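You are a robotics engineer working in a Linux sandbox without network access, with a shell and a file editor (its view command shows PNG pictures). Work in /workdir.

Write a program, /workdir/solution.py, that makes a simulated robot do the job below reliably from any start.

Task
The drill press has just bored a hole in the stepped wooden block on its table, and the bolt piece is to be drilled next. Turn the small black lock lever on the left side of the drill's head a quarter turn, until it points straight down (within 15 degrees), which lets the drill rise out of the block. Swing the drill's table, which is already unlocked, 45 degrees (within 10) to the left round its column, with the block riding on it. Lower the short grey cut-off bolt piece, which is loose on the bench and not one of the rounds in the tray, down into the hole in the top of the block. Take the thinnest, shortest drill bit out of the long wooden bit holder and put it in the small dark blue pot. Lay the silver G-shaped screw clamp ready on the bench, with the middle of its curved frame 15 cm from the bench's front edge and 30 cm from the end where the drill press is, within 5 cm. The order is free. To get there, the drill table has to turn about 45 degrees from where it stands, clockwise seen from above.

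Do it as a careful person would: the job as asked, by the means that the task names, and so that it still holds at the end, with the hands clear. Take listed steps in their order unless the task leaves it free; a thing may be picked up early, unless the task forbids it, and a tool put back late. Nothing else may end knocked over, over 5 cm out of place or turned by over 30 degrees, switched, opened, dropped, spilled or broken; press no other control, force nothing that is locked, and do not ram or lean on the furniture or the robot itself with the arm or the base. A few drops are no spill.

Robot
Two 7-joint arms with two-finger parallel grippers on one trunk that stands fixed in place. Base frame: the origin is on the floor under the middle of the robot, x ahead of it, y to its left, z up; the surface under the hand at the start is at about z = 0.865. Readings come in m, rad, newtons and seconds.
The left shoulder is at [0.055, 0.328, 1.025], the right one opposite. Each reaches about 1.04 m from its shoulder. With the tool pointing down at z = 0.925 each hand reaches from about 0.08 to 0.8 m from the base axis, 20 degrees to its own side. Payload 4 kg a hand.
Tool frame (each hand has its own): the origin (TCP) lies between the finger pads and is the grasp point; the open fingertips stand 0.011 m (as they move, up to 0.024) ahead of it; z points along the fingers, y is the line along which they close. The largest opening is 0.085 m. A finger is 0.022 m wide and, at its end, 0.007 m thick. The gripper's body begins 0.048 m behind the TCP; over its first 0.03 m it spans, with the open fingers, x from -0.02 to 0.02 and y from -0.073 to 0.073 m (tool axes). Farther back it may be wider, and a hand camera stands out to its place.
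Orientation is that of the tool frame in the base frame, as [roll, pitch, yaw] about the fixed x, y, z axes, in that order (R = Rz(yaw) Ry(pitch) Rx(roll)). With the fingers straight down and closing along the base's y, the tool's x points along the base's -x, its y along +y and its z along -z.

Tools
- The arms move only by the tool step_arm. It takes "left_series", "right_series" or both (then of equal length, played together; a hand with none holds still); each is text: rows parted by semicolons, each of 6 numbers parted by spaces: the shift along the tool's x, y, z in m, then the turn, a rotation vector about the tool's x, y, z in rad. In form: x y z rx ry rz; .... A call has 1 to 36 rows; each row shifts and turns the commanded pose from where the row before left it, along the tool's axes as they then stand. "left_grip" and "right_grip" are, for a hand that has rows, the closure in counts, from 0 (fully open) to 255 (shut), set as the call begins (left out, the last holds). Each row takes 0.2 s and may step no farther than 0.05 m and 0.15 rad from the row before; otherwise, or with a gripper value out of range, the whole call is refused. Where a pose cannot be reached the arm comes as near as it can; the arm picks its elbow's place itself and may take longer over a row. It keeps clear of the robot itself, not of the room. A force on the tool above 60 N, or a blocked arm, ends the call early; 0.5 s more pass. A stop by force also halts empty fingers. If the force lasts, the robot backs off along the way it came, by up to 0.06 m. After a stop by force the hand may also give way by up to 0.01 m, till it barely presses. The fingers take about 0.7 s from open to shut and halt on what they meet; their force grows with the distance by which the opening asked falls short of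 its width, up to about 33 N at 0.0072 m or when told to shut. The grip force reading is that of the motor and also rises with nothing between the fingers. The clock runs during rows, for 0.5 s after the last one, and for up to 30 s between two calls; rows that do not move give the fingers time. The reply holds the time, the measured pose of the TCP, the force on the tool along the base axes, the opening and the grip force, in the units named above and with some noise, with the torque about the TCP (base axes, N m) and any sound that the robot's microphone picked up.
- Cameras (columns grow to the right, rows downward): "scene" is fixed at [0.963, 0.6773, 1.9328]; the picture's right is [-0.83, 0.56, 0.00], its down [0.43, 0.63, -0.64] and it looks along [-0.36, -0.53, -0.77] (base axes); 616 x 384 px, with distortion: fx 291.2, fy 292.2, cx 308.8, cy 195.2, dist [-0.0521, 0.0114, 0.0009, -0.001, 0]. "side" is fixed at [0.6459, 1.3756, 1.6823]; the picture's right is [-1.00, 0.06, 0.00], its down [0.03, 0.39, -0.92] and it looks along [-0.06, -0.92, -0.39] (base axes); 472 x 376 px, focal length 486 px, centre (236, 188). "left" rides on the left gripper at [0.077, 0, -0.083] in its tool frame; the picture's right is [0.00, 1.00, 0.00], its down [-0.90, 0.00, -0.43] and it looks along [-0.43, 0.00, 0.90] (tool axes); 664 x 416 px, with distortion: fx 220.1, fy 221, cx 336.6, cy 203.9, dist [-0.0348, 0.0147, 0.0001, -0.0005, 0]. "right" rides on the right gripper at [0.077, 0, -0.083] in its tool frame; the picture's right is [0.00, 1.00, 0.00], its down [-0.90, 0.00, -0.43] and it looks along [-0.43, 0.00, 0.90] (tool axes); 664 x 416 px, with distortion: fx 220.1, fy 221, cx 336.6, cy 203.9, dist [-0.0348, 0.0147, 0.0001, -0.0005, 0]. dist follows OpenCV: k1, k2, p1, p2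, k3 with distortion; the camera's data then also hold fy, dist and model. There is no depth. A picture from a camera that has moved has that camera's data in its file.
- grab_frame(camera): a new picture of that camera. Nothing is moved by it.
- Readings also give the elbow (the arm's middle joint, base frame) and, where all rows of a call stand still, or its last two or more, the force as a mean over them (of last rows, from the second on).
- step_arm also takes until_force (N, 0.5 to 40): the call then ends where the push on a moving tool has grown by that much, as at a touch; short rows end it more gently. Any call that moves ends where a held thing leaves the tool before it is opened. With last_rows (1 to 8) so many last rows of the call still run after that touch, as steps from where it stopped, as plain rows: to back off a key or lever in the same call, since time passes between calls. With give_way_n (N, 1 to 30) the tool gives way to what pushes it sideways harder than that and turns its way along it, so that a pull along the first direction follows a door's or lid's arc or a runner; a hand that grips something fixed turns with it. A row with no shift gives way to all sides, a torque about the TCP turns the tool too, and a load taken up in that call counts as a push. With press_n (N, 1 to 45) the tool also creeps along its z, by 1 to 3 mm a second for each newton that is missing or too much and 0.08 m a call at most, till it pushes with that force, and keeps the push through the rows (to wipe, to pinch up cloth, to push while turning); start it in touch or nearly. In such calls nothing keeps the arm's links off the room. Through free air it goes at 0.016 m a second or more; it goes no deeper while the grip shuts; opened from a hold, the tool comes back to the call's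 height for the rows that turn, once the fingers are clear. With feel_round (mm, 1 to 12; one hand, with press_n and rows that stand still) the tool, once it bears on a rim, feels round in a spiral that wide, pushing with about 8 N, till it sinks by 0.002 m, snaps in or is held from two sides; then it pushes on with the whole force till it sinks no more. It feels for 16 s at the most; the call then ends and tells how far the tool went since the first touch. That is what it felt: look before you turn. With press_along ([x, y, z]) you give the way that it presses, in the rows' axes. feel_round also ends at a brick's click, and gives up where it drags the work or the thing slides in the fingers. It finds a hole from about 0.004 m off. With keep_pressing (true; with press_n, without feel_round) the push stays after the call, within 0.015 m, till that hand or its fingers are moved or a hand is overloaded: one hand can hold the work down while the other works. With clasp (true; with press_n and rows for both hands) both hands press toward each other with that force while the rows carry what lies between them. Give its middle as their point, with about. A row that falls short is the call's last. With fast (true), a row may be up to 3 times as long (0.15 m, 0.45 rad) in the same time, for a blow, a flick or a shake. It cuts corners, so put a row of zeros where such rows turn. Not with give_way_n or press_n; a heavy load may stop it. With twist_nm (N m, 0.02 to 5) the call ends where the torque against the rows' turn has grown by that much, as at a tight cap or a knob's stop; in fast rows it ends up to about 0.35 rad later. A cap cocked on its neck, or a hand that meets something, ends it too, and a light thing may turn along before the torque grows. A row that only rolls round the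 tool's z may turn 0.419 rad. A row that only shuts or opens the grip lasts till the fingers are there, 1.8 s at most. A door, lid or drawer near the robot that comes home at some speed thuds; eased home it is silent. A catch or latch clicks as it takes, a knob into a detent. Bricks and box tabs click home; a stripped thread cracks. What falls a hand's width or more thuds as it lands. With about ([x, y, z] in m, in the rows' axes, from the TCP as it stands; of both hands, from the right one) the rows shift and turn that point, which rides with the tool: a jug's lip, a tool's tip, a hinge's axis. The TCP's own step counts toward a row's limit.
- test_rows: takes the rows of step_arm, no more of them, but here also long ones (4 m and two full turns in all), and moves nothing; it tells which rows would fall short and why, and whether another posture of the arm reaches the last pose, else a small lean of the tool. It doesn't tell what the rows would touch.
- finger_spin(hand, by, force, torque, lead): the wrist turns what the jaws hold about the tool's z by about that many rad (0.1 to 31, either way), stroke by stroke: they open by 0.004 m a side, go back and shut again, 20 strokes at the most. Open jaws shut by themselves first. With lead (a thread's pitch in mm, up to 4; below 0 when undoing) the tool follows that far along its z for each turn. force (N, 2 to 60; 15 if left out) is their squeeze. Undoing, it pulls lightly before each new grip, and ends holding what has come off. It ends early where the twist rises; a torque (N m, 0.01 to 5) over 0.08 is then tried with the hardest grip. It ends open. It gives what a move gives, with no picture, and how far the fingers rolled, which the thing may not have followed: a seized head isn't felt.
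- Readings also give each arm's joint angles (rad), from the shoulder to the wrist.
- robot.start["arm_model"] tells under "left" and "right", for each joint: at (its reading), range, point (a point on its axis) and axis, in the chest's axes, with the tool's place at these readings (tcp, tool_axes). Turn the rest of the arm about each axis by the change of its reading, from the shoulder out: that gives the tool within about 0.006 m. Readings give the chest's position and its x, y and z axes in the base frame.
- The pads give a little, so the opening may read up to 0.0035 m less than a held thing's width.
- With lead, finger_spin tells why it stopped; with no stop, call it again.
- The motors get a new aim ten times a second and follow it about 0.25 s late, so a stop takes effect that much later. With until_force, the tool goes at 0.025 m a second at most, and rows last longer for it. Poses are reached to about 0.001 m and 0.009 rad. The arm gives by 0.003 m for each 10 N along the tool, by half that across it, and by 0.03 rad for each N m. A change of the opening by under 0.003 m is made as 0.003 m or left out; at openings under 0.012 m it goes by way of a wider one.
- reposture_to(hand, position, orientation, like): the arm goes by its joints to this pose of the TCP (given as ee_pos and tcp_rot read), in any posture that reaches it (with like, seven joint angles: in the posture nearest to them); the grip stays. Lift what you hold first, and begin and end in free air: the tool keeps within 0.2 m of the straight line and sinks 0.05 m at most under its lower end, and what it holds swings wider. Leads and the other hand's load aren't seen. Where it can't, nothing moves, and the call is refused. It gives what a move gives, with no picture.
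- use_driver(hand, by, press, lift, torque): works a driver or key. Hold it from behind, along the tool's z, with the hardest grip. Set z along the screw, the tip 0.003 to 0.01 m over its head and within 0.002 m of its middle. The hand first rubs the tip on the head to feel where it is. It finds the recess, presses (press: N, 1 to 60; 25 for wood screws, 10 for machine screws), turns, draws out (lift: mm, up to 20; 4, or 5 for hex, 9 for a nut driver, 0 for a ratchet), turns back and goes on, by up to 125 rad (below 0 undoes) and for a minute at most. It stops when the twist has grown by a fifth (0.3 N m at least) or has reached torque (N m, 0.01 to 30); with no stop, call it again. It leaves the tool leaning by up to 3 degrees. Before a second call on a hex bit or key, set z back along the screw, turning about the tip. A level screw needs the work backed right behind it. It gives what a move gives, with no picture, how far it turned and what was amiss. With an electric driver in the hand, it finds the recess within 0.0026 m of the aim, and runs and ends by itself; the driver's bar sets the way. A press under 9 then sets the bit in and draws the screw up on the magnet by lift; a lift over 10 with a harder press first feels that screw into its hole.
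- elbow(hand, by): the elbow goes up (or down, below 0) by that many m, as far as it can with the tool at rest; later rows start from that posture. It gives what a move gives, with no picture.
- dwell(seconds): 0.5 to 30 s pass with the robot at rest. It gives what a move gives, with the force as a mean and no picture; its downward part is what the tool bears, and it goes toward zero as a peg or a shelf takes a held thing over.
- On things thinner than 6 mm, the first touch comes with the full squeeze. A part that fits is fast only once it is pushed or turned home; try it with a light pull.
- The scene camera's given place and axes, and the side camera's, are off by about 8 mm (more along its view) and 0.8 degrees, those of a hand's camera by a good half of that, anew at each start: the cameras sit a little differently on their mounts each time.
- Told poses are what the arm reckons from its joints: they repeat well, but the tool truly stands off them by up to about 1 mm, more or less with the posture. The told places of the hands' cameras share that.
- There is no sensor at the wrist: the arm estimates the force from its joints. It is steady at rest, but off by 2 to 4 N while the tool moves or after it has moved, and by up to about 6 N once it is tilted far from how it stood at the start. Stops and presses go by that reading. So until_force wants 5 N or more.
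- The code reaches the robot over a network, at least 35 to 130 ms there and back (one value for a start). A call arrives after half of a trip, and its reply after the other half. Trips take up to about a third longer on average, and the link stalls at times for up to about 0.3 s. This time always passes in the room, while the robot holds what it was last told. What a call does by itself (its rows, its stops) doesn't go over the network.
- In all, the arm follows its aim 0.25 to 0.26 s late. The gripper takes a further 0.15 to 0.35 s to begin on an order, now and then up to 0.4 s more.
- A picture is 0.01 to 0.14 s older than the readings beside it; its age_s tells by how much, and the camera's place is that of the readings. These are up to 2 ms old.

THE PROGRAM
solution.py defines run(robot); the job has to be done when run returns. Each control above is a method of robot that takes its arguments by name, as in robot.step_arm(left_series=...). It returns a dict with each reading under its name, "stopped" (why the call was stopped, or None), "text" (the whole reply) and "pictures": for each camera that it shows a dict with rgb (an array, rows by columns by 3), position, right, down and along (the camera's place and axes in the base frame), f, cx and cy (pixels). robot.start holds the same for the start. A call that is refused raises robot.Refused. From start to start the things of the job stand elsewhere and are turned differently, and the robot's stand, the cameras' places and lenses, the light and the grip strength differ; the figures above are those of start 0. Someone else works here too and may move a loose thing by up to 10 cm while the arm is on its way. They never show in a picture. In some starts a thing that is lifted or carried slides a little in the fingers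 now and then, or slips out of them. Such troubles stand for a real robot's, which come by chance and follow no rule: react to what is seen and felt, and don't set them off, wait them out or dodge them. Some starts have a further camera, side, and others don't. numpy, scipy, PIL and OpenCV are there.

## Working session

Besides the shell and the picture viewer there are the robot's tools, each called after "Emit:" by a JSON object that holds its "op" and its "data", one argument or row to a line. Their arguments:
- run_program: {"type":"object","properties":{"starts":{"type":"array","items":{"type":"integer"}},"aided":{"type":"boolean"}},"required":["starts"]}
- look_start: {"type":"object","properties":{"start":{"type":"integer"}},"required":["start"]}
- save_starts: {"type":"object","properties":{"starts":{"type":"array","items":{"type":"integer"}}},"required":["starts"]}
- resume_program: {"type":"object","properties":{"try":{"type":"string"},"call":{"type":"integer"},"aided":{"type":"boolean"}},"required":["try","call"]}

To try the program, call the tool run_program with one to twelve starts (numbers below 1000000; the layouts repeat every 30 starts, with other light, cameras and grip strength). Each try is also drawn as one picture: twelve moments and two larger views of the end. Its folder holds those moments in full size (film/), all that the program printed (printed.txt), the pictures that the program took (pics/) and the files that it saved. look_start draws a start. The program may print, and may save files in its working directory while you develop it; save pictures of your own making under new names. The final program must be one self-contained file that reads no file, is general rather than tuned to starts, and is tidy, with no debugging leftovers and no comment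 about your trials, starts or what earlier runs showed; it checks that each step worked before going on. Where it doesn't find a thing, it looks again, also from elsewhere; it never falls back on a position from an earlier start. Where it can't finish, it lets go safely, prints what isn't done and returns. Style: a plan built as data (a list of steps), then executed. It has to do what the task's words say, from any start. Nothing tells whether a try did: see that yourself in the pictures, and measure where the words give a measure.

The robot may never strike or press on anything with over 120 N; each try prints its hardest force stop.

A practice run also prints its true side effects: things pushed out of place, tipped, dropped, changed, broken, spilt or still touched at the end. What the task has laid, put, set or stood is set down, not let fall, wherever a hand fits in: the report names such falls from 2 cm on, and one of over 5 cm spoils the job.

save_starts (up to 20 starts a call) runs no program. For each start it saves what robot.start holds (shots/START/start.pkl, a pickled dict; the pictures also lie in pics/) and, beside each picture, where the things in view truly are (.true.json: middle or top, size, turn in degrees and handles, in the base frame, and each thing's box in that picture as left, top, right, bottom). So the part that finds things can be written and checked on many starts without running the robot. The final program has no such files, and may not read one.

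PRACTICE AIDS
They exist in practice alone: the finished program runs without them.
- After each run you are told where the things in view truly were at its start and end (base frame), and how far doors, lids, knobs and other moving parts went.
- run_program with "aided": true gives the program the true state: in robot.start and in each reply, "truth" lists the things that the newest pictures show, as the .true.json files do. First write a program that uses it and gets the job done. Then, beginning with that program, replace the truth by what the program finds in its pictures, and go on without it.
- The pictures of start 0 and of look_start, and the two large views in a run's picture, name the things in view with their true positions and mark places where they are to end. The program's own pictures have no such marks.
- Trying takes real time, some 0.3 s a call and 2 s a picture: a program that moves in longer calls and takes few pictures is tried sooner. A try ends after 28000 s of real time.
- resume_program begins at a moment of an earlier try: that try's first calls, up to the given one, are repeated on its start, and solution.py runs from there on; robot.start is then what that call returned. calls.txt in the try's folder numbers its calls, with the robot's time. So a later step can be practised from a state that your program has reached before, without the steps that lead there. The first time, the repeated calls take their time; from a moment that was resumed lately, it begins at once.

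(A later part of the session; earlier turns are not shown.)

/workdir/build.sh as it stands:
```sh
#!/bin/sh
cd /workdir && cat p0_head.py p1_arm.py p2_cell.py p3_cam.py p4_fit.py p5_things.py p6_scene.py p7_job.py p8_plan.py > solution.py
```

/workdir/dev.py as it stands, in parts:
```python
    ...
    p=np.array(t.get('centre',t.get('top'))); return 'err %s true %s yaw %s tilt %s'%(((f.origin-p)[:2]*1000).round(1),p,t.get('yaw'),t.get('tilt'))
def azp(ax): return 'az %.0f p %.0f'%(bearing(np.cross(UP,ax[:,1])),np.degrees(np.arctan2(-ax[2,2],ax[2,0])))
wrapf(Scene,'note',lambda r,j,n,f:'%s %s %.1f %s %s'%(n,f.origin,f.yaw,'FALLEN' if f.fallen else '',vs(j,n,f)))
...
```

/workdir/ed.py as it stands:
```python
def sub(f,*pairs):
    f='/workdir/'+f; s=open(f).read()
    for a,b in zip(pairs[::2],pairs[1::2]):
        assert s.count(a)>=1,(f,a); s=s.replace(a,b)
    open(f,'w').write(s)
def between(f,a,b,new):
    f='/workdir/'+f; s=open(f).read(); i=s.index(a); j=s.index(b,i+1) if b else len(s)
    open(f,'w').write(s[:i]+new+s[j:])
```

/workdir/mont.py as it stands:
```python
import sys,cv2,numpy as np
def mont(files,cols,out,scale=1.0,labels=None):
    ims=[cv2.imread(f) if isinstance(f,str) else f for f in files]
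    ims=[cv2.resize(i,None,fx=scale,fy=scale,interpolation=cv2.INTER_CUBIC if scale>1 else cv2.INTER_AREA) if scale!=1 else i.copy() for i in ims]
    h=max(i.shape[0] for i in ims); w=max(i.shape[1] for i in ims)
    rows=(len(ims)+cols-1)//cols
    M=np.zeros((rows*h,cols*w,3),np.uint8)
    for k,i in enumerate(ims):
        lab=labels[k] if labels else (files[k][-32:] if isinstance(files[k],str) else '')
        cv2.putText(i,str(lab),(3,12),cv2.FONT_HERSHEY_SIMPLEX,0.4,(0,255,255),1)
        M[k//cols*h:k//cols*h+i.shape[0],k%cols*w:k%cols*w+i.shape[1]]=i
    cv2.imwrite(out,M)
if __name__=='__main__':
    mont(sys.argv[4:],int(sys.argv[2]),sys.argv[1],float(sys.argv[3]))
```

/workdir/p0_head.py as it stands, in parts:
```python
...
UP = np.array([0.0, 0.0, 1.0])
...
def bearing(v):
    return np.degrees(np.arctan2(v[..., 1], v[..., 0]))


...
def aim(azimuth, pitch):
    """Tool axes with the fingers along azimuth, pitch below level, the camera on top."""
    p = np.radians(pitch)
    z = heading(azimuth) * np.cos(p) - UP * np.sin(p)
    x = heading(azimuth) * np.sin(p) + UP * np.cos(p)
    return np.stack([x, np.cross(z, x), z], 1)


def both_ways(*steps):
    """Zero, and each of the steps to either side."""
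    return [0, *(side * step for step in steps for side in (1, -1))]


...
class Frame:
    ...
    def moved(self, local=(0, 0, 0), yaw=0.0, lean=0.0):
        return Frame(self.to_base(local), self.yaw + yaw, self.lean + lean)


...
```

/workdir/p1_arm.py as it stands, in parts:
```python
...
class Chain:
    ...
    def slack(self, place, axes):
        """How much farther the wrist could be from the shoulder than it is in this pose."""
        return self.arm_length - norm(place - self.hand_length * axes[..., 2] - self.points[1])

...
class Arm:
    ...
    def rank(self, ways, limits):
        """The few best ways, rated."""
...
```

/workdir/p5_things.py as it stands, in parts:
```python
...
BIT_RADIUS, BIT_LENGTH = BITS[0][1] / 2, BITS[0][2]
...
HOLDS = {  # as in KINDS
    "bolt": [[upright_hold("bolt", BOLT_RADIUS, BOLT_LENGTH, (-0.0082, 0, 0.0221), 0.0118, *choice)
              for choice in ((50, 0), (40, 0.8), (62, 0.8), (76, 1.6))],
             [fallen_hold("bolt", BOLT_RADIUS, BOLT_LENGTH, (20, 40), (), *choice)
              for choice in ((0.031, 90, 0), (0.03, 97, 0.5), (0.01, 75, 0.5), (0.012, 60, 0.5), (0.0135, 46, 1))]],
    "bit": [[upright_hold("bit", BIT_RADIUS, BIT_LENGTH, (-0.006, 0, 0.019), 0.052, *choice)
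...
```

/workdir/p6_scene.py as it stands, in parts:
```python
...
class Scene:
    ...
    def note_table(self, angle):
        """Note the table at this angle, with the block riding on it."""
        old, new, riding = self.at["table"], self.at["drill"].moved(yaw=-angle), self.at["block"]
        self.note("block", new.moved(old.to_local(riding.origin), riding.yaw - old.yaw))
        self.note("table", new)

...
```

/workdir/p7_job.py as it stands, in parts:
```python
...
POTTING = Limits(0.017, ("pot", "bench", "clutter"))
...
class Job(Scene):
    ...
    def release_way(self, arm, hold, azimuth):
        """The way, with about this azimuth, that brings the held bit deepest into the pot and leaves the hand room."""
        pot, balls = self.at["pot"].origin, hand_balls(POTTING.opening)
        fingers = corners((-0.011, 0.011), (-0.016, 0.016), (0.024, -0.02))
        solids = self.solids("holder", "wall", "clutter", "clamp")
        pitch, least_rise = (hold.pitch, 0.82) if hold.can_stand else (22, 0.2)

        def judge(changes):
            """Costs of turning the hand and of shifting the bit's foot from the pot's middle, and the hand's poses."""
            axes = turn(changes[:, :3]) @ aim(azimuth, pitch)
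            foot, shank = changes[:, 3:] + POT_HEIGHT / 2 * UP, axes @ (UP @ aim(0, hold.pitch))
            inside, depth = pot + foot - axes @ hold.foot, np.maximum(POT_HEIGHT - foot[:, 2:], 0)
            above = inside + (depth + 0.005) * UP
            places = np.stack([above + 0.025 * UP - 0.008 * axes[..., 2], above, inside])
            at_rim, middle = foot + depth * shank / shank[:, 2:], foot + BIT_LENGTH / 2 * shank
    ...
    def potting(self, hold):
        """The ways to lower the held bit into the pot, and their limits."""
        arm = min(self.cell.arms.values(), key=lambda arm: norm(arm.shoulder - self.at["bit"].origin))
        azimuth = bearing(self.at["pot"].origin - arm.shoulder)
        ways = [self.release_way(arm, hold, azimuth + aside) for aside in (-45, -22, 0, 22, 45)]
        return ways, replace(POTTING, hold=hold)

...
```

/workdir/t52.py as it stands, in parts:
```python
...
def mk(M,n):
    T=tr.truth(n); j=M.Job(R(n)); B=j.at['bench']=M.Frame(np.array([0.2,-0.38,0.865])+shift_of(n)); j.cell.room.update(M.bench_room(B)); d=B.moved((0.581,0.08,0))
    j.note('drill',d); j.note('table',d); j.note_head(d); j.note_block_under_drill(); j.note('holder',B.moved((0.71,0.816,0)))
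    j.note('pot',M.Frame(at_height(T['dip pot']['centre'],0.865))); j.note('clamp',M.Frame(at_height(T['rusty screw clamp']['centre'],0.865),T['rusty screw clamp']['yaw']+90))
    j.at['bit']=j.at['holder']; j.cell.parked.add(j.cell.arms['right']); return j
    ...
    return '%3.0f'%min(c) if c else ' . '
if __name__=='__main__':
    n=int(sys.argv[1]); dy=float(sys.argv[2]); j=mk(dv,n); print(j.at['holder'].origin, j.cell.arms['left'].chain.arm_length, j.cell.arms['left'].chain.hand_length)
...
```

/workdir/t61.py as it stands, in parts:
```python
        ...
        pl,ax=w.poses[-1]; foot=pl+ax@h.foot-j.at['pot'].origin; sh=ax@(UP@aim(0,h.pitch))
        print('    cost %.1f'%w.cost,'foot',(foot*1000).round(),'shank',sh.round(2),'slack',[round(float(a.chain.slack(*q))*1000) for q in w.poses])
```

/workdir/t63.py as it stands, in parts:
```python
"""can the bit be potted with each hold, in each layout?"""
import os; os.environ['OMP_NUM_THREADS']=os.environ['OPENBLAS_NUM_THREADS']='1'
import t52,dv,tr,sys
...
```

View /workdir/v.png

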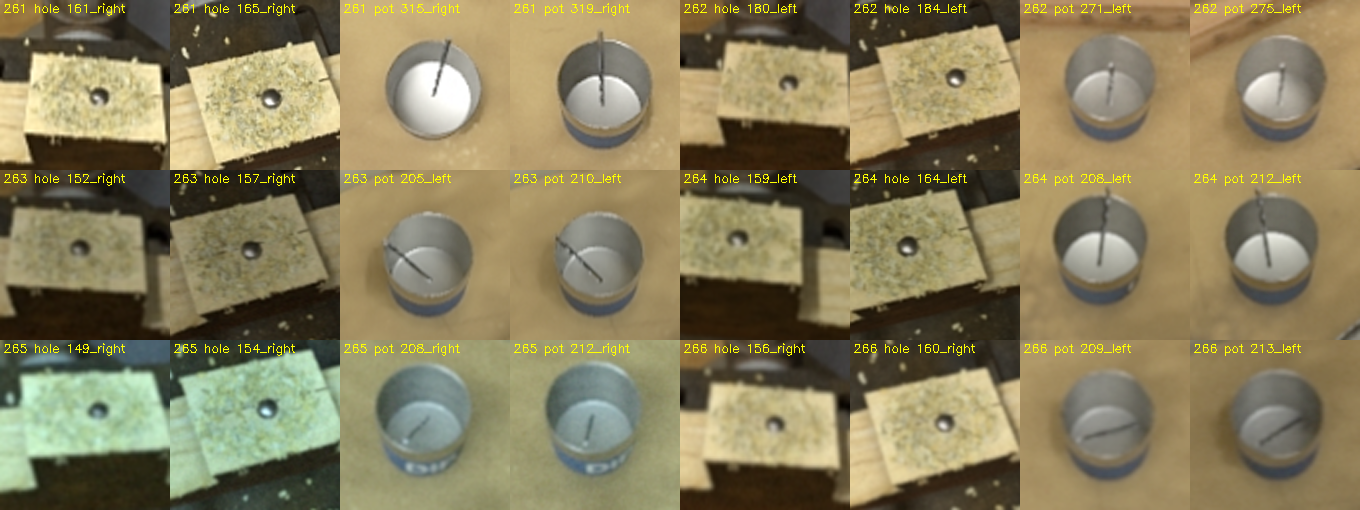

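```bash
cd /workdir && cat > t67.py <<'EOF'
import os; os.environ['OMP_NUM_THREADS']=os.environ['OPENBLAS_NUM_THREADS']='1'
import t52,dv,sys
from dv import *
for n in map(int,sys.argv[1:]):
    j=t52.mk(dv,n); j.note_table(45); H=j.at['holder']; j.at['bit']=H.moved((-0.1,0,0)); a=j.cell.arms['left']; P=j.at['pot'].origin
    print(n,'pot',P,'az',round(bearing(P-a.shoulder)))
    for a in j.cell.arms.values():
      for h in [HOLDS['bit'][0][2],HOLDS['bit'][1][0]]:
        for aside in(-45,-22,0,22,45):
            w=j.release_way(a,h,bearing(P-a.shoulder)+aside); pl,ax=w.poses[-1]; sh=ax@(UP@aim(0,h.pitch)); c=pl+ax@h.foot+0.0305*sh-P
            r=a.rank([w],replace(POTTING,hold=h,alone=True))
            if w.cost<200: print(' ',a.hand[0],h.pitch,aside,'cost %.1f'%w.cost,'az %.0f p %.0f'%(bearing(ax[:,2]),-np.degrees(np.arcsin(ax[2,2]))),'rise %.0f'%np.degrees(np.arcsin(sh[2])),'mid',(c*1000).round(),'slack %.3f'%min(a.chain.slack(*p) for p in w.poses),'ok' if r else '-')
EOF
python3 t67.py 23 26
```

```text
23 pot [1.002 0.077 0.865] az -15
  l 20 -45 cost 33.0 az -37 p 33 rise 64 mid [-15.  -1.  86.] slack 0.004 ok
  l 20 -22 cost 27.5 az -20 p 35 rise 73 mid [-5. 12. 84.] slack 0.004 ok
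  l 20 0 cost 9.8 az -5 p 34 rise 72 mid [-4. -1. 71.] slack 0.004 ok
  l 20 22 cost 9.7 az -6 p 35 rise 72 mid [-4. -3. 71.] slack 0.004 ok
  l 20 45 cost 73.8 az 11 p 14 rise 69 mid [-15.   2.  47.] slack 0.048 -
  l -36 -45 cost 123.4 az -36 p 26 rise 28 mid [13.  0. 76.] slack 0.004 -
  l -36 -22 cost 60.3 az 3 p 17 rise 37 mid [11. 12. 55.] slack 0.040 -
  l -36 0 cost 59.9 az 3 p 17 rise 37 mid [12. 12. 55.] slack 0.040 -
  l -36 22 cost 59.8 az 2 p 16 rise 38 mid [13. 10. 56.] slack 0.042 -
  l -36 45 cost 62.6 az -3 p 14 rise 39 mid [14. -3. 58.] slack 0.050 -
  r 20 -45 cost 74.5 az 13 p 12 rise 73 mid [-15.   9.  53.] slack 0.036 -
  r 20 -22 cost 69.4 az 7 p 13 rise 80 mid [ 2. 17. 49.] slack 0.004 -
  r 20 0 cost 38.7 az 42 p 13 rise 65 mid [  6. -16.  50.] slack 0.004 -
  r 20 22 cost 39.3 az 42 p 15 rise 64 mid [  4. -17.  50.] slack 0.004 -
  r 20 45 cost 76.0 az 49 p 13 rise 83 mid [ -9. -15.  50.] slack 0.004 -
  r -36 -45 cost 97.9 az 8 p 14 rise 40 mid [ 9. 12. 60.] slack 0.004 -
  r -36 -22 cost 96.4 az 9 p 14 rise 40 mid [10. 14. 61.] slack 0.004 -
  r -36 0 cost 96.5 az 9 p 14 rise 40 mid [10. 14. 61.] slack 0.004 -
  r -36 22 cost 129.1 az 41 p 14 rise 37 mid [ 11. -13.  59.] slack 0.004 -
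  r -36 45 cost 156.5 az 42 p 12 rise 41 mid [ 9. -0. 68.] slack 0.004 -
26 pot [1.01  0.069 0.865] az -15
  l 20 -45 cost 41.1 az -37 p 28 rise 80 mid [-10.   8.  94.] slack 0.004 ok
  l 20 -22 cost 26.4 az -1 p 30 rise 80 mid [-6. 13. 84.] slack 0.010 ok
  l 20 0 cost 14.7 az -8 p 33 rise 72 mid [-9.  1. 70.] slack 0.009 ok
  l 20 22 cost 13.6 az -5 p 33 rise 73 mid [-10.   6.  74.] slack 0.010 ok
  l 20 45 cost 25.3 az -6 p 33 rise 64 mid [-8.  8. 81.] slack 0.012 ok
  l -36 -45 cost 130.7 az -35 p 23 rise 31 mid [17.  1. 75.] slack 0.004 -
  l -36 -22 cost 63.3 az -3 p 14 rise 39 mid [ 7.  5. 59.] slack 0.049 -
  l -36 0 cost 64.1 az -4 p 15 rise 39 mid [ 7.  3. 56.] slack 0.049 -
  l -36 22 cost 62.7 az -3 p 14 rise 39 mid [ 7.  6. 60.] slack 0.050 -
  l -36 45 cost 64.0 az -3 p 14 rise 40 mid [ 7.  6. 60.] slack 0.050 -
  r 20 -45 cost 105.8 az -5 p 11 rise 62 mid [-18.  -0.  68.] slack 0.004 -
  r 20 -22 cost 84.7 az 8 p 12 rise 77 mid [ 4. 16. 57.] slack 0.004 -
  r 20 0 cost 20.0 az 40 p 14 rise 71 mid [  7. -16.  50.] slack 0.004 -
  r 20 22 cost 30.4 az 40 p 13 rise 76 mid [  7. -15.  50.] slack 0.004 -
  r 20 45 cost 83.1 az 47 p 13 rise 75 mid [-12. -11.  48.] slack 0.009 -
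  r -36 -45 cost 157.4 az 9 p 14 rise 32 mid [  8. -15.  62.] slack 0.018 -
  r -36 -22 cost 158.5 az 16 p 15 rise 39 mid [ 9. -4. 55.] slack 0.018 -
  r -36 0 cost 99.5 az 39 p 13 rise 39 mid [ 12. -12.  65.] slack 0.004 -
  r -36 22 cost 101.9 az 40 p 12 rise 39 mid [ 11. -13.  71.] slack 0.004 -
  r -36 45 cost 113.4 az 38 p 13 rise 40 mid [13. -9. 64.] slack 0.004 -
```

```bash
cd /workdir && python3 - <<'EOF'
from ed import *
sub('p7_job.py','''        pitch, least_rise = (hold.pitch, 0.82) if hold.can_stand else (22, 0.2)
''','''        pitch, least_rise = (hold.pitch, 0.82) if hold.can_stand else (22, 0.2) if hold.pitch > -90 else (40, 0)
''','''        ways = [self.release_way(arm, hold, azimuth + aside) for aside in (-45, -22, 0, 22, 45)]
''','''        ways = [self.release_way(arm, hold, azimuth + aside) for aside in both_ways(22, 45)]
        if not hold.can_stand:  # held by its middle, the bit may go in far end first, which takes less reach
            turned = replace(hold, foot=hold.foot + BIT_LENGTH * UP @ aim(0, hold.pitch), pitch=hold.pitch - 180)
            ways += [self.release_way(arm, turned, azimuth + aside) for aside in both_ways(22)]
''')
EOF
cat > t67.py <<'EOF'
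import os; os.environ['OMP_NUM_THREADS']=os.environ['OPENBLAS_NUM_THREADS']='1'
import t52,dv,sys
from dv import *
from multiprocessing import Pool
def one(n):
    j=t52.mk(dv,n); j.note_table(45); H=j.at['holder']; j.at['bit']=H.moved((-0.1,0,0)); a=j.cell.arms['left']; P=j.at['pot'].origin; out='%2d'%n
    for h in HOLDS['bit'][1]:
        w,l=j.potting(h); r=a.rank(w,replace(l,alone=True))
        if not r: out+=' | -'; continue
        pl,ax=r[0][1].poses[-1]; sh=ax@(UP@aim(0,h.pitch)); c=pl+ax@h.foot+0.0305*sh-P
        out+=' | %.1f p%.0f r%.0f z%.0f'%(r[0][0],-np.degrees(np.arcsin(ax[2,2])),np.degrees(np.arcsin(sh[2])),c[2]*1000)
    return out
if __name__=='__main__':
    with Pool(3) as p:
        for o in p.imap(one,list(map(int,sys.argv[1:])) or range(30)): print(o,flush=True)
EOF
grep -n "def both_ways" -A3 p0_head.py; python3 t67.py
```

```text
80:def both_ways(*steps):
81-    """Zero, and each of the steps to either side."""
82-    return [0, *(side * step for step in steps for side in (1, -1))]
83-
 0 | 7.4 p22 r32 z54 | 8.6 p19 r27 z54 | 8.7 p64 r-26 z55
 1 | 7.4 p17 r37 z54 | 8.5 p18 r28 z54 | 11.6 p16 r22 z54
 2 | 7.5 p19 r35 z54 | 8.6 p18 r28 z54 | 11.5 p16 r22 z54
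 3 | 9.0 p19 r35 z55 | 10.8 p19 r27 z55 | 16.4 p19 r19 z55
 4 | 8.0 p16 r38 z54 | 9.2 p16 r30 z54 | 12.3 p16 r22 z54
 5 | 7.4 p21 r33 z54 | 8.6 p17 r29 z54 | 8.5 p65 r-27 z55
 6 | 7.7 p18 r36 z54 | 8.8 p17 r29 z54 | 11.7 p16 r22 z54
 7 | 23.6 p24 r22 z62 | 26.6 p28 r15 z60 | 28.7 p34 r-26 z67
 8 | 7.5 p20 r34 z54 | 8.6 p17 r29 z54 | 8.5 p64 r-26 z55
 9 | 7.7 p19 r35 z54 | 8.7 p16 r30 z54 | 11.7 p16 r22 z54
10 | 7.8 p16 r38 z54 | 9.4 p16 r30 z54 | 12.5 p16 r22 z54
11 | 7.5 p20 r34 z54 | 8.6 p19 r27 z54 | 11.6 p16 r22 z54
12 | 7.5 p22 r32 z54 | 6.8 p87 r-47 z55 | 5.6 p90 r-52 z54
13 | 7.5 p17 r37 z54 | 8.6 p18 r28 z54 | 11.2 p61 r-23 z55
14 | 7.4 p22 r32 z54 | 8.6 p17 r29 z54 | 7.8 p70 r-32 z55
15 | 7.7 p19 r35 z54 | 8.7 p16 r30 z54 | 11.7 p16 r22 z54
16 | 7.5 p21 r33 z54 | 6.8 p90 r-44 z54 | 5.9 p89 r-51 z54
17 | 7.4 p19 r35 z54 | 8.6 p17 r29 z54 | 8.5 p64 r-26 z55
18 | 7.5 p22 r32 z54 | 8.0 p77 r-31 z55 | 7.0 p77 r-39 z54
19 | 7.4 p21 r33 z54 | 7.7 p80 r-34 z55 | 6.7 p79 r-41 z54
20 | 7.5 p17 r37 z54 | 8.6 p18 r28 z54 | 11.6 p16 r22 z54
21 | 7.5 p20 r34 z54 | 8.6 p19 r27 z54 | 11.7 p16 r22 z54
22 | 7.4 p21 r33 z54 | 8.6 p16 r30 z54 | 8.3 p66 r-28 z55
23 | 71.4 p39 r-11 z90 | 65.8 p40 r-17 z89 | -
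24 | 7.4 p22 r32 z54 | 8.6 p16 r30 z54 | 7.9 p69 r-31 z55
25 | 7.9 p16 r38 z54 | 9.1 p16 r30 z54 | 12.0 p16 r22 z54
26 | 71.5 p37 r-13 z91 | - | 86.9 p35 r-1 z96
27 | 7.4 p20 r34 z54 | 8.6 p17 r29 z54 | 8.3 p66 r-28 z55
28 | 7.5 p19 r35 z54 | 8.6 p17 r29 z54 | 7.5 p72 r-34 z55
29 | 7.6 p21 r33 z54 | 8.8 p16 r30 z54 | 11.8 p16 r22 z54
```

```bash
cd /workdir && cp old/parts_083/p?_*.py . && ./build.sh && cmp solution.py old/final_083.py && echo "solution.py is final_083"
```

```text
solution.py is final_083
```

Emit:
{"op": "run_program", "data": {
  "starts": [267,268,269,270,271,272]
}}

```text
start 267: the program ran to its end; ended at 485 s after 216 calls; force stops 0; side effects: none; picture: runs/085_start267/film.png
truly, at the start (base frame, m): quill lock lever middle [0.61, -0.403, 1.272], turned to 90.0 degrees (shut 0.0, open 90.0); drill table middle [0.676, -0.447, 0.978], turned to 0.0 degrees (shut 0.0, open 60.0); cut-off bolt piece middle [0.582, -0.116, 0.878], turned -4.0 degrees; holding block bore top [0.652, -0.461, 1.009], turned -90.0 degrees; dip pot middle [0.834, 0.1, 0.89], turned -144.0 degrees; rusty screw clamp middle [0.552, -0.005, 0.877], turned -90.0 degrees; workbench top [0.65, 0.39, 0.865], turned -90.0 degrees; start button middle [0.589, -0.447, 1.289], slid to -0.0 (shut 0.0, open 0.004); vice jaw middle [0.57, 0.31, 0.897], slid to -0.0 (shut -0.035, open 0.03); chuck sleeve middle [0.652, -0.461, 1.155], turned to 0.0 degrees (shut -290.0, open 700.0); 9.5 mm drill bit middle [0.652, -0.461, 1.089], turned -90.0 degrees; chuck collar middle [0.652, -0.461, 1.179], turned to -0.0 degrees (shut 0.0, open 360.0); speed dial middle [0.582, -0.467, 1.319], turned to -0.0 degrees (shut 0.0, open 220.0); vice screw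 middle [0.57, 0.219, 0.908], turned to -0.0 degrees (shut -4200.0, open 3540.0); drill vice middle [0.57, 0.297, 0.893], turned -90.0 degrees; split holding block middle [0.652, -0.455, 1.01], turned -90.0 degrees
truly, at the end (base frame, m): quill lock lever middle [0.635, -0.401, 1.247], turned to -0.0 degrees (shut 0.0, open 90.0); drill table middle [0.708, -0.373, 0.978], turned to 45.0 degrees (shut 0.0, open 60.0); holding block bore top [0.689, -0.364, 1.009], turned -138.0 degrees; 3 mm drill bit middle [0.841, 0.111, 0.897], turned 11.0 degrees; dip pot middle [0.834, 0.1, 0.89], turned -145.0 degrees; rusty screw clamp middle [0.341, -0.237, 0.877], turned -90.0 degrees; workbench top [0.65, 0.39, 0.865], turned -90.0 degrees; speed dial middle [0.582, -0.467, 1.319], turned to -0.0 degrees (shut 0.0, open 220.0); start button middle [0.589, -0.447, 1.289], slid to -0.0 (shut 0.0, open 0.004); chuck sleeve middle [0.652, -0.461, 1.191], turned to 0.0 degrees (shut -290.0, open 700.0); chuck collar middle [0.652, -0.461, 1.215], turned to -0.0 degrees (shut 0.0, open 360.0); 9.5 mm drill bit middle [0.652, -0.461, 1.125], turned -90.0 degrees; quill middle [0.652, -0.461, 1.292], slid to -0.036 (shut -0.036, open 0.014); feed handle middle [0.692, -0.543, 1.298], turned to -121.3 degrees (shut -122.0, open 48.0); clamp screw middle [0.304, -0.343, 0.878], turned to -0.0 degrees (shut -6120.0, open 10440.0)
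truly, parts that move: quill lock lever turns from 0 (shut) to 90 (open) degrees: 90 at the start, -0 to 90 on the way, -0 at the end; drill table turns from 0 (shut) to 60 (open) degrees: 0 at the start, 0 to 45 on the way, 45 at the end; start button slides from 0 (shut) to 4 (open) mm: -0 at the start, -0 to -0 on the way, -0 at the end; vice jaw slides from -35 (shut) to 30 (open) mm: -0 at the start, -0 to -0 on the way, -0 at the end; chuck sleeve turns from -290 (shut) to 700 (open) degrees: 0 at the start, 0 to 0 on the way, 0 at the end; chuck collar turns from 0 (shut) to 360 (open) degrees: -0 at the start, -0 to -0 on the way, -0 at the end; speed dial turns from 0 (shut) to 220 (open) degrees: -0 at the start, -0 to -0 on the way, -0 at the end; vice screw turns from -4200 (shut) to 3540 (open) degrees: -0 at the start, -0 to -0 on the way, -0 at the end
The job is done.

start 268: the program ran to its end; ended at 455 s after 216 calls; force stops 0; side effects: none; picture: runs/085_start268/film.png
truly, at the start (base frame, m): quill lock lever middle [0.61, -0.303, 1.272], turned to 90.0 degrees (shut 0.0, open 90.0); drill table middle [0.676, -0.347, 0.978], turned to 0.0 degrees (shut 0.0, open 60.0); cut-off bolt piece middle [0.469, -0.24, 0.878], turned -43.0 degrees; holding block bore top [0.652, -0.361, 1.009], turned -90.0 degrees; 3 mm drill bit middle [0.91, 0.386, 0.903], turned 30.0 degrees; dip pot middle [0.811, 0.186, 0.89], turned -165.0 degrees; rusty screw clamp middle [0.552, 0.095, 0.877], turned -90.0 degrees; workbench top [0.65, 0.49, 0.865], turned -90.0 degrees; start button middle [0.589, -0.347, 1.289], slid to -0.0 (shut 0.0, open 0.004); chuck sleeve middle [0.652, -0.361, 1.155], turned to 0.0 degrees (shut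 -290.0, open 700.0); 9.5 mm drill bit middle [0.652, -0.361, 1.089], turned -90.0 degrees; chuck collar middle [0.652, -0.361, 1.179], turned to -0.0 degrees (shut 0.0, open 360.0); speed dial middle [0.582, -0.367, 1.319], turned to -0.0 degrees (shut 0.0, open 220.0); vice screw middle [0.57, 0.319, 0.908], turned to -0.0 degrees (shut -4200.0, open 3540.0); split holding block middle [0.652, -0.355, 1.01], turned -90.0 degrees; quill middle [0.652, -0.361, 1.256], slid to -0.0 (shut -0.036, open 0.014)
truly, at the end (base frame, m): quill lock lever middle [0.635, -0.301, 1.247], turned to -0.0 degrees (shut 0.0, open 90.0); drill table middle [0.709, -0.273, 0.978], turned to 45.2 degrees (shut 0.0, open 60.0); holding block bore top [0.677, -0.27, 1.009], turned -136.0 degrees; 3 mm drill bit middle [0.813, 0.187, 0.9], turned 13.0 degrees; dip pot middle [0.811, 0.186, 0.89], turned -165.0 degrees; rusty screw clamp middle [0.341, -0.133, 0.877], turned -89.0 degrees; workbench top [0.65, 0.49, 0.865], turned -90.0 degrees; speed dial middle [0.582, -0.367, 1.319], turned to -0.0 degrees (shut 0.0, open 220.0); start button middle [0.589, -0.347, 1.289], slid to -0.0 (shut 0.0, open 0.004); feed handle middle [0.692, -0.443, 1.298], turned to -121.3 degrees (shut -122.0, open 48.0); chuck sleeve middle [0.652, -0.361, 1.191], turned to 0.0 degrees (shut -290.0, open 700.0); chuck collar middle [0.652, -0.361, 1.215], turned to -0.0 degrees (shut 0.0, open 360.0); 9.5 mm drill bit middle [0.652, -0.361, 1.125], turned -90.0 degrees; pine packer middle [0.64, 0.63, 0.881], turned -98.0 degrees; quill middle [0.652, -0.361, 1.292], slid to -0.036 (shut -0.036, open 0.014); vice jaw middle [0.57, 0.41, 0.897], slid to -0.0 (shut -0.035, open 0.03)
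truly, parts that move: quill lock lever turns from 0 (shut) to 90 (open) degrees: 90 at the start, -0 to 90 on the way, -0 at the end; drill table turns from 0 (shut) to 60 (open) degrees: 0 at the start, 0 to 45.2 on the way, 45.2 at the end; start button slides from 0 (shut) to 4 (open) mm: -0 at the start, -0 to -0 on the way, -0 at the end; chuck sleeve turns from -290 (shut) to 700 (open) degrees: 0 at the start, 0 to 0 on the way, 0 at the end; chuck collar turns from 0 (shut) to 360 (open) degrees: -0 at the start, -0 to -0 on the way, -0 at the end; speed dial turns from 0 (shut) to 220 (open) degrees: -0 at the start, -0 to -0 on the way, -0 at the end; vice screw turns from -4200 (shut) to 3540 (open) degrees: -0 at the start, -0 to -0 on the way, -0 at the end; quill slides from -36 (shut) to 14 (open) mm: -0 at the start, -36 to -0 on the way, -36 at the end
The job is done.

start 269: the program ran to its end; ended at 501 s after 217 calls; force stops 0; side effects: none; picture: runs/085_start269/film.png
truly, at the start (base frame, m): quill lock lever middle [0.71, -0.303, 1.272], turned to 90.0 degrees (shut 0.0, open 90.0); drill table middle [0.776, -0.347, 0.978], turned to 0.0 degrees (shut 0.0, open 60.0); cut-off bolt piece middle [0.38, -0.224, 0.878], turned 8.0 degrees; holding block bore top [0.752, -0.361, 1.009], turned -90.0 degrees; dip pot middle [0.948, -0.119, 0.89], turned -10.0 degrees; rusty screw clamp middle [0.644, 0.013, 0.877], turned -83.0 degrees; workbench top [0.75, 0.49, 0.865], turned -90.0 degrees; start button middle [0.689, -0.347, 1.289], slid to -0.0 (shut 0.0, open 0.004); speed dial middle [0.682, -0.367, 1.319], turned to -0.0 degrees (shut 0.0, open 220.0); vice screw middle [0.67, 0.319, 0.908], turned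 to -0.0 degrees (shut -4200.0, open 3540.0); chuck sleeve middle [0.752, -0.361, 1.155], turned to 0.0 degrees (shut -290.0, open 700.0); 9.5 mm drill bit middle [0.752, -0.361, 1.089], turned -90.0 degrees; chuck collar middle [0.752, -0.361, 1.179], turned to -0.0 degrees (shut 0.0, open 360.0); vice jaw middle [0.67, 0.41, 0.897], slid to -0.0 (shut -0.035, open 0.03); drill vice middle [0.67, 0.397, 0.893], turned -90.0 degrees; split holding block middle [0.752, -0.355, 1.01], turned -90.0 degrees
truly, at the end (base frame, m): quill lock lever middle [0.733, -0.301, 1.247], turned to 4.3 degrees (shut 0.0, open 90.0); drill table middle [0.808, -0.274, 0.978], turned to 44.9 degrees (shut 0.0, open 60.0); holding block bore top [0.786, -0.261, 1.009], turned -136.0 degrees; dip pot middle [0.948, -0.119, 0.89], turned -10.0 degrees; rusty screw clamp middle [0.44, -0.133, 0.877], turned -83.0 degrees; workbench top [0.75, 0.49, 0.865], turned -90.0 degrees; pine offcut middle [0.65, 0.64, 0.875], turned -78.0 degrees; pine packer middle [0.74, 0.63, 0.881], turned -98.0 degrees
truly, parts that move: quill lock lever turns from 0 (shut) to 90 (open) degrees: 90 at the start, 4.3 to 90 on the way, 4.3 at the end; drill table turns from 0 (shut) to 60 (open) degrees: 0 at the start, 0 to 44.9 on the way, 44.9 at the end; start button slides from 0 (shut) to 4 (open) mm: -0 at the start, -0 to -0 on the way, -0 at the end; speed dial turns from 0 (shut) to 220 (open) degrees: -0 at the start, -0 to -0 on the way, -0 at the end; vice screw turns from -4200 (shut) to 3540 (open) degrees: -0 at the start, -0 to -0 on the way, -0 at the end; chuck sleeve turns from -290 (shut) to 700 (open) degrees: 0 at the start, 0 to 0 on the way, 0 at the end; chuck collar turns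 from 0 (shut) to 360 (open) degrees: -0 at the start, -0 to -0 on the way, -0 at the end; vice jaw slides from -35 (shut) to 30 (open) mm: -0 at the start, -0 to -0 on the way, -0 at the end
The job is done.

start 270: the program ran to its end; ended at 529 s after 246 calls; force stops 0; side effects: none; picture: runs/085_start270/film.png
truly, at the start (base frame, m): quill lock lever middle [0.61, -0.253, 1.272], turned to 90.0 degrees (shut 0.0, open 90.0); drill table middle [0.676, -0.297, 0.978], turned to 0.0 degrees (shut 0.0, open 60.0); cut-off bolt piece middle [0.656, -0.183, 0.878], turned -9.0 degrees; holding block bore top [0.652, -0.311, 1.009], turned -90.0 degrees; 3 mm drill bit middle [0.91, 0.436, 0.903], turned 30.0 degrees; dip pot middle [0.851, 0.048, 0.89], turned 48.0 degrees; rusty screw clamp middle [0.547, 0.077, 0.877], turned -91.0 degrees; workbench top [0.65, 0.54, 0.865], turned -90.0 degrees; chuck sleeve middle [0.652, -0.311, 1.155], turned to 0.0 degrees (shut -290.0, open 700.0); 9.5 mm drill bit middle [0.652, -0.311, 1.089], turned -90.0 degrees; chuck collar middle [0.652, -0.311, 1.179], turned to -0.0 degrees (shut 0.0, open 360.0); vice screw middle [0.57, 0.369, 0.908], turned to -0.0 degrees (shut -4200.0, open 3540.0); quill middle [0.652, -0.311, 1.256], slid to -0.0 (shut -0.036, open 0.014); split holding block middle [0.652, -0.305, 1.01], turned -90.0 degrees; vice jaw middle [0.57, 0.46, 0.897], slid to -0.0 (shut -0.035, open 0.03); drill vice middle [0.57, 0.447, 0.893], turned -90.0 degrees
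truly, at the end (base frame, m): quill lock lever middle [0.635, -0.251, 1.247], turned to -0.0 degrees (shut 0.0, open 90.0); drill table middle [0.708, -0.224, 0.978], turned to 44.5 degrees (shut 0.0, open 60.0); holding block bore top [0.688, -0.213, 1.009], turned -136.0 degrees; dip pot middle [0.851, 0.048, 0.89], turned 48.0 degrees; rusty screw clamp middle [0.339, -0.087, 0.877], turned -91.0 degrees; workbench top [0.65, 0.54, 0.865], turned -90.0 degrees; pine offcut middle [0.55, 0.69, 0.875], turned -78.0 degrees; vice jaw middle [0.57, 0.46, 0.897], slid to -0.0 (shut -0.035, open 0.03); pine packer middle [0.64, 0.68, 0.881], turned -98.0 degrees; drill vice middle [0.57, 0.447, 0.893], turned -90.0 degrees; feed handle middle [0.692, -0.393, 1.298], turned to -121.3 degrees (shut -122.0, open 48.0); vice screw middle [0.57, 0.369, 0.908], turned to -0.0 degrees (shut -4200.0, open 3540.0)
truly, parts that move: quill lock lever turns from 0 (shut) to 90 (open) degrees: 90 at the start, -0 to 90 on the way, -0 at the end; drill table turns from 0 (shut) to 60 (open) degrees: 0 at the start, 0 to 44.5 on the way, 44.5 at the end; chuck sleeve turns from -290 (shut) to 700 (open) degrees: 0 at the start, 0 to 0 on the way, 0 at the end; chuck collar turns from 0 (shut) to 360 (open) degrees: -0 at the start, -0 to -0 on the way, -0 at the end; vice screw turns from -4200 (shut) to 3540 (open) degrees: -0 at the start, -0 to -0 on the way, -0 at the end; quill slides from -36 (shut) to 14 (open) mm: -0 at the start, -36 to -0 on the way, -36 at the end; vice jaw slides from -35 (shut) to 30 (open) mm: -0 at the start, -0 to -0 on the way, -0 at the end; clamp pad slides from -34 (shut) to 58 (open) mm: 0 at the start, 0 to 0 on the way, 0 at the end
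The job is done.

start 271: the program ran to its end; ended at 482 s after 215 calls; force stops 0; side effects: none; picture: runs/085_start271/film.png
truly, at the start (base frame, m): quill lock lever middle [0.66, -0.353, 1.272], turned to 90.0 degrees (shut 0.0, open 90.0); drill table middle [0.726, -0.397, 0.978], turned to 0.0 degrees (shut 0.0, open 60.0); cut-off bolt piece middle [0.391, -0.286, 0.878], turned 153.0 degrees; holding block bore top [0.702, -0.411, 1.009], turned -90.0 degrees; dip pot middle [0.867, -0.11, 0.89], turned -57.0 degrees; rusty screw clamp middle [0.602, 0.045, 0.877], turned -90.0 degrees; workbench top [0.7, 0.44, 0.865], turned -90.0 degrees; start button middle [0.639, -0.397, 1.289], slid to -0.0 (shut 0.0, open 0.004); stop button middle [0.642, -0.435, 1.289], slid to -0.0 (shut 0.0, open 0.004); speed dial middle [0.632, -0.417, 1.319], turned to -0.0 degrees (shut 0.0, open 220.0); vice screw middle [0.62, 0.269, 0.908], turned to -0.0 degrees (shut -4200.0, open 3540.0); chuck sleeve middle [0.702, -0.411, 1.155], turned to 0.0 degrees (shut -290.0, open 700.0); 9.5 mm drill bit middle [0.702, -0.411, 1.089], turned -90.0 degrees; vice jaw middle [0.62, 0.36, 0.897], slid to -0.0 (shut -0.035, open 0.03); chuck collar middle [0.702, -0.411, 1.179], turned to -0.0 degrees (shut 0.0, open 360.0); drill vice middle [0.62, 0.347, 0.893], turned -90.0 degrees
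truly, at the end (base frame, m): quill lock lever middle [0.685, -0.351, 1.247], turned to -0.0 degrees (shut 0.0, open 90.0); drill table middle [0.759, -0.323, 0.978], turned to 45.1 degrees (shut 0.0, open 60.0); holding block bore top [0.733, -0.316, 1.009], turned -137.0 degrees; dip pot middle [0.867, -0.11, 0.89], turned -57.0 degrees; rusty screw clamp middle [0.391, -0.186, 0.877], turned -89.0 degrees; workbench top [0.7, 0.44, 0.865], turned -90.0 degrees; pine offcut middle [0.6, 0.59, 0.875], turned -78.0 degrees; stop button middle [0.642, -0.435, 1.289], slid to -0.0 (shut 0.0, open 0.004); pine packer middle [0.69, 0.58, 0.881], turned -98.0 degrees; speed dial middle [0.632, -0.417, 1.319], turned to -0.0 degrees (shut 0.0, open 220.0)
truly, parts that move: quill lock lever turns from 0 (shut) to 90 (open) degrees: 90 at the start, -0 to 90 on the way, -0 at the end; drill table turns from 0 (shut) to 60 (open) degrees: 0 at the start, 0 to 45.1 on the way, 45.1 at the end; start button slides from 0 (shut) to 4 (open) mm: -0 at the start, -0 to -0 on the way, -0 at the end; stop button slides from 0 (shut) to 4 (open) mm: -0 at the start, -0 to -0 on the way, -0 at the end; speed dial turns from 0 (shut) to 220 (open) degrees: -0 at the start, -0 to -0 on the way, -0 at the end; vice screw turns from -4200 (shut) to 3540 (open) degrees: -0 at the start, -0 to -0 on the way, -0 at the end; chuck sleeve turns from -290 (shut) to 700 (open) degrees: 0 at the start, 0 to 0 on the way, 0 at the end; vice jaw slides from -35 (shut) to 30 (open) mm: -0 at the start, -0 to -0 on the way, -0 at the end
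The job is done.

start 272: the program ran to its end; ended at 505 s after 224 calls; force stops 0; side effects: none; picture: runs/085_start272/film.png
truly, at the start (base frame, m): quill lock lever middle [0.61, -0.203, 1.272], turned to 90.0 degrees (shut 0.0, open 90.0); drill table middle [0.676, -0.247, 0.978], turned to 0.0 degrees (shut 0.0, open 60.0); cut-off bolt piece middle [0.277, -0.092, 0.878], turned -39.0 degrees; holding block bore top [0.652, -0.261, 1.009], turned -90.0 degrees; dip pot middle [1.003, 0.131, 0.89], turned -140.0 degrees; rusty screw clamp middle [0.552, 0.195, 0.877], turned -90.0 degrees; workbench top [0.65, 0.59, 0.865], turned -90.0 degrees; start button middle [0.589, -0.247, 1.289], slid to -0.0 (shut 0.0, open 0.004); chuck sleeve middle [0.652, -0.261, 1.155], turned to 0.0 degrees (shut -290.0, open 700.0); speed dial middle [0.582, -0.267, 1.319], turned to -0.0 degrees (shut 0.0, open 220.0); 9.5 mm drill bit middle [0.652, -0.261, 1.089], turned -90.0 degrees; chuck collar middle [0.652, -0.261, 1.179], turned to -0.0 degrees (shut 0.0, open 360.0); vice screw middle [0.57, 0.419, 0.908], turned to -0.0 degrees (shut -4200.0, open 3540.0); quill middle [0.652, -0.261, 1.256], slid to -0.0 (shut -0.036, open 0.014); split holding block middle [0.652, -0.255, 1.01], turned -90.0 degrees; clamp pad middle [0.515, 0.184, 0.877], slid to 0.0 (shut -0.034, open 0.058)
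truly, at the end (base frame, m): quill lock lever middle [0.635, -0.201, 1.247], turned to -0.0 degrees (shut 0.0, open 90.0); drill table middle [0.708, -0.173, 0.978], turned to 45.0 degrees (shut 0.0, open 60.0); holding block bore top [0.681, -0.167, 1.009], turned -138.0 degrees; dip pot middle [1.003, 0.131, 0.89], turned -140.0 degrees; rusty screw clamp middle [0.339, -0.037, 0.877], turned -90.0 degrees; workbench top [0.65, 0.59, 0.865], turned -90.0 degrees; vice jaw middle [0.57, 0.51, 0.897], slid to -0.0 (shut -0.035, open 0.03); drill vice middle [0.57, 0.497, 0.893], turned -90.0 degrees; vice screw middle [0.57, 0.419, 0.908], turned to -0.0 degrees (shut -4200.0, open 3540.0)
truly, parts that move: quill lock lever turns from 0 (shut) to 90 (open) degrees: 90 at the start, -0 to 90 on the way, -0 at the end; drill table turns from 0 (shut) to 60 (open) degrees: 0 at the start, 0 to 45 on the way, 45 at the end; start button slides from 0 (shut) to 4 (open) mm: -0 at the start, -0 to -0 on the way, -0 at the end; chuck sleeve turns from -290 (shut) to 700 (open) degrees: 0 at the start, 0 to 0 on the way, 0 at the end; speed dial turns from 0 (shut) to 220 (open) degrees: -0 at the start, -0 to -0 on the way, -0 at the end; chuck collar turns from 0 (shut) to 360 (open) degrees: -0 at the start, -0 to -0 on the way, -0 at the end; vice screw turns from -4200 (shut) to 3540 (open) degrees: -0 at the start, -0 to -0 on the way, -0 at the end; quill slides from -36 (shut) to 14 (open) mm: -0 at the start, -36 to -0 on the way, -36 at the end
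The job is done.
```

```bash
cd /workdir && cmp solution.py old/final_083.py && echo same && python3 vf.py 085; ls -la v.png; wc -l solution.py
```

```text
same
-rw-r--r-- 1 agent agent 902579 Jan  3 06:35 v.png
2100 solution.py
```

View /workdir/v.png

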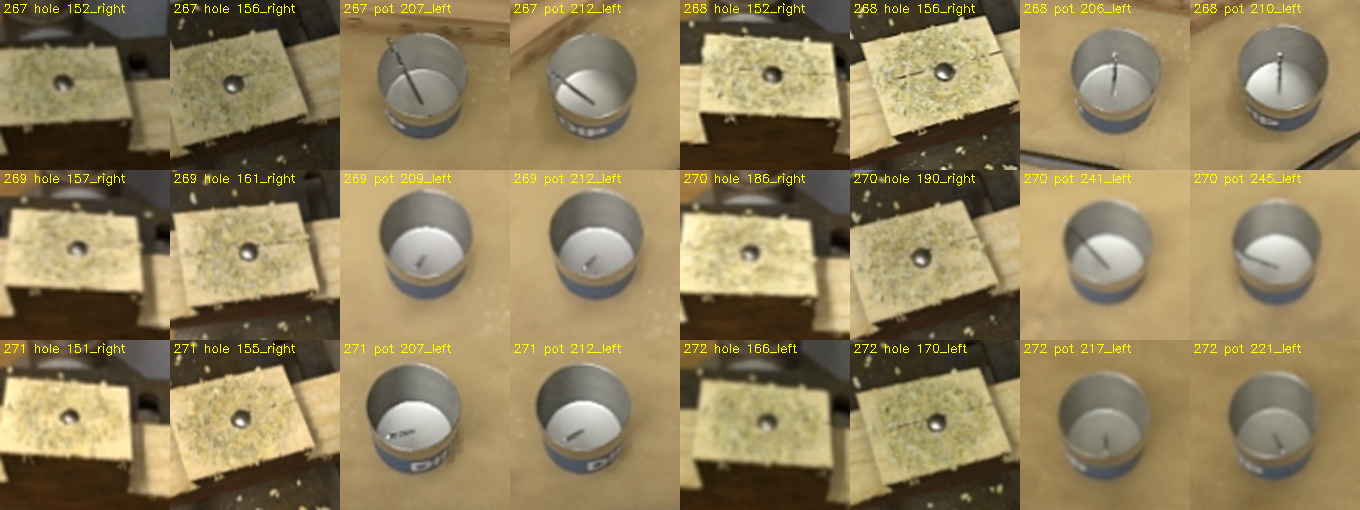

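```bash
cd /workdir && cat vf.py; ls -d */085* 2>/dev/null; ls | head -100
```

```text
"""vf.py RUN [start=potx,poty ...]: the program's last close pictures of the hole and the pot"""
import sys,glob,json,cv2,numpy as np,tr
from mont import mont
run=sys.argv[1]; over=dict(a.split('=') for a in sys.argv[2:])
ims=[];labs=[]
for d in sorted(glob.glob(f'runs/{run}_start*'),key=lambda d:int(d.split('start')[1])):
    n=int(d.split('start')[1]); T=tr.truth(n%30); w=np.array(T['workbench']['top'])
    pot=np.array(T['dip pot']['centre'],float)
    if str(n) in over: pot[:2]=list(map(float,over[str(n)].split(',')))
    hole=np.array([w[0]+0.033,w[1]-0.757,1.033])
    for name,p,size in (('hole',hole,0.04),('pot',pot+[0,0,0.01],0.05)):
        got=[]
        for f in sorted(glob.glob(d+'/pics/*.json'),key=lambda f:int(f.split('/')[-1].split('_')[0])):
            if 'left' not in f and 'right' not in f: continue
            c=json.load(open(f)); v=p-c['position']; l=np.array([v@c['right'],v@c['down'],v@c['along']])
            if np.linalg.norm(v)<0.4 and l[2]>0.93*np.linalg.norm(v):
                u=l[:2]/l[2]*c['f']+[c['cx'],c['cy']]; r=int(size/l[2]*c['f'])
                im=cv2.getRectSubPix(cv2.imread(f[:-4]+'png'),(2*r,2*r),tuple(map(float,u)))
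                im=cv2.resize(im,(170,170),interpolation=cv2.INTER_CUBIC)
                if name=='pot': im=(255*(im/255.)**0.6).astype(np.uint8)
                got.append((im,'%d %s %s'%(n,name,f.split('/')[-1][:-5])))
        for im,l in ([(np.zeros((170,170,3),np.uint8),'')]*2+got)[-2:]: ims.append(im); labs.append(l)
mont(ims,8,'v.png',1,labs)
runs/085_start267
runs/085_start268
runs/085_start269
runs/085_start270
runs/085_start271
runs/085_start272
__pycache__
build.sh
chk.py
dev.py
driver.py
drops.json
dv.py
e1.py
ed.py
ends_069.png
exp1.py
exp10.py
exp11.py
exp12.py
exp2.py
exp3.py
exp4.py
exp5.py
exp6.py
exp7.py
exp8.py
exp9.py
fake.py
holes.pkl
keep
kin.py
lg.sh
mont.py
old
p0_head.py
p1_arm.py
p2_cell.py
p3_cam.py
p4_fit.py
p5_things.py
p6_scene.py
p7_job.py
p8_plan.py
picks.pkl
pics
rep.py
res.py
runs
rv.py
sh.py
shots
solution.py
start0
t1.py
t10.py
t11.py
t12.py
t13.py
t14.py
t15.py
t16.py
t17.py
t18.py
t19.py
t2.py
t20.py
t21.py
t22.py
t23.py
t24.py
t25.py
t26.py
t27.py
t28.py
t28b.py
t29.py
t3.py
t30.py
t31.py
t32.py
t33.py
t34.py
t35.py
t36.py
t37.py
t38.py
t39.py
t4.py
t40.py
t41.py
t42.py
t43.py
t44.py
t45.py
t46.py
t47.py
t48.py
t49.py
t5.py
t50.py
t51.py
t52.py
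t53.py
t54.py
t55.py
```

```bash
cd /workdir && for d in $(ls -d runs/08[3-5]_start2[5-7]*); do echo "== $d"; cat $d/printed.txt | cut -c1-160; done; ls runs/085_start267; python3 -m py_compile solution.py && echo compiles; grep -nE "open\(|truth|imwrite|pickle|np\.load|np\.save" solution.py
```

```text
== runs/083_start255
The job is done.
== runs/083_start256
The job is done.
== runs/083_start257
The job is done.
== runs/083_start258
The job is done.
== runs/083_start259
The job is done.
== runs/083_start260
The job is done.
== runs/084_start261
put the bit in the pot: the bit slipped out of the fingers
put the bit in the pot: the bit did not come between the fingers
The job is done.
== runs/084_start262
put the bit in the pot: the bit slipped out of the fingers
put the bit in the pot: the bit slipped out of the fingers
lay the clamp ready: the clamp did not come between the fingers
The job is done.
== runs/084_start263
The job is done.
== runs/084_start264
lay the clamp ready: the clamp did not come between the fingers
The job is done.
== runs/084_start265
lay the clamp ready: the clamp did not come between the fingers
The job is done.
== runs/084_start266
The job is done.
== runs/085_start267
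The job is done.
== runs/085_start268
The job is done.
== runs/085_start269
The job is done.
== runs/085_start270
The job is done.
== runs/085_start271
The job is done.
== runs/085_start272
The job is done.
calls.txt
film
film.png
pics
printed.txt
solution.py
compiles
```

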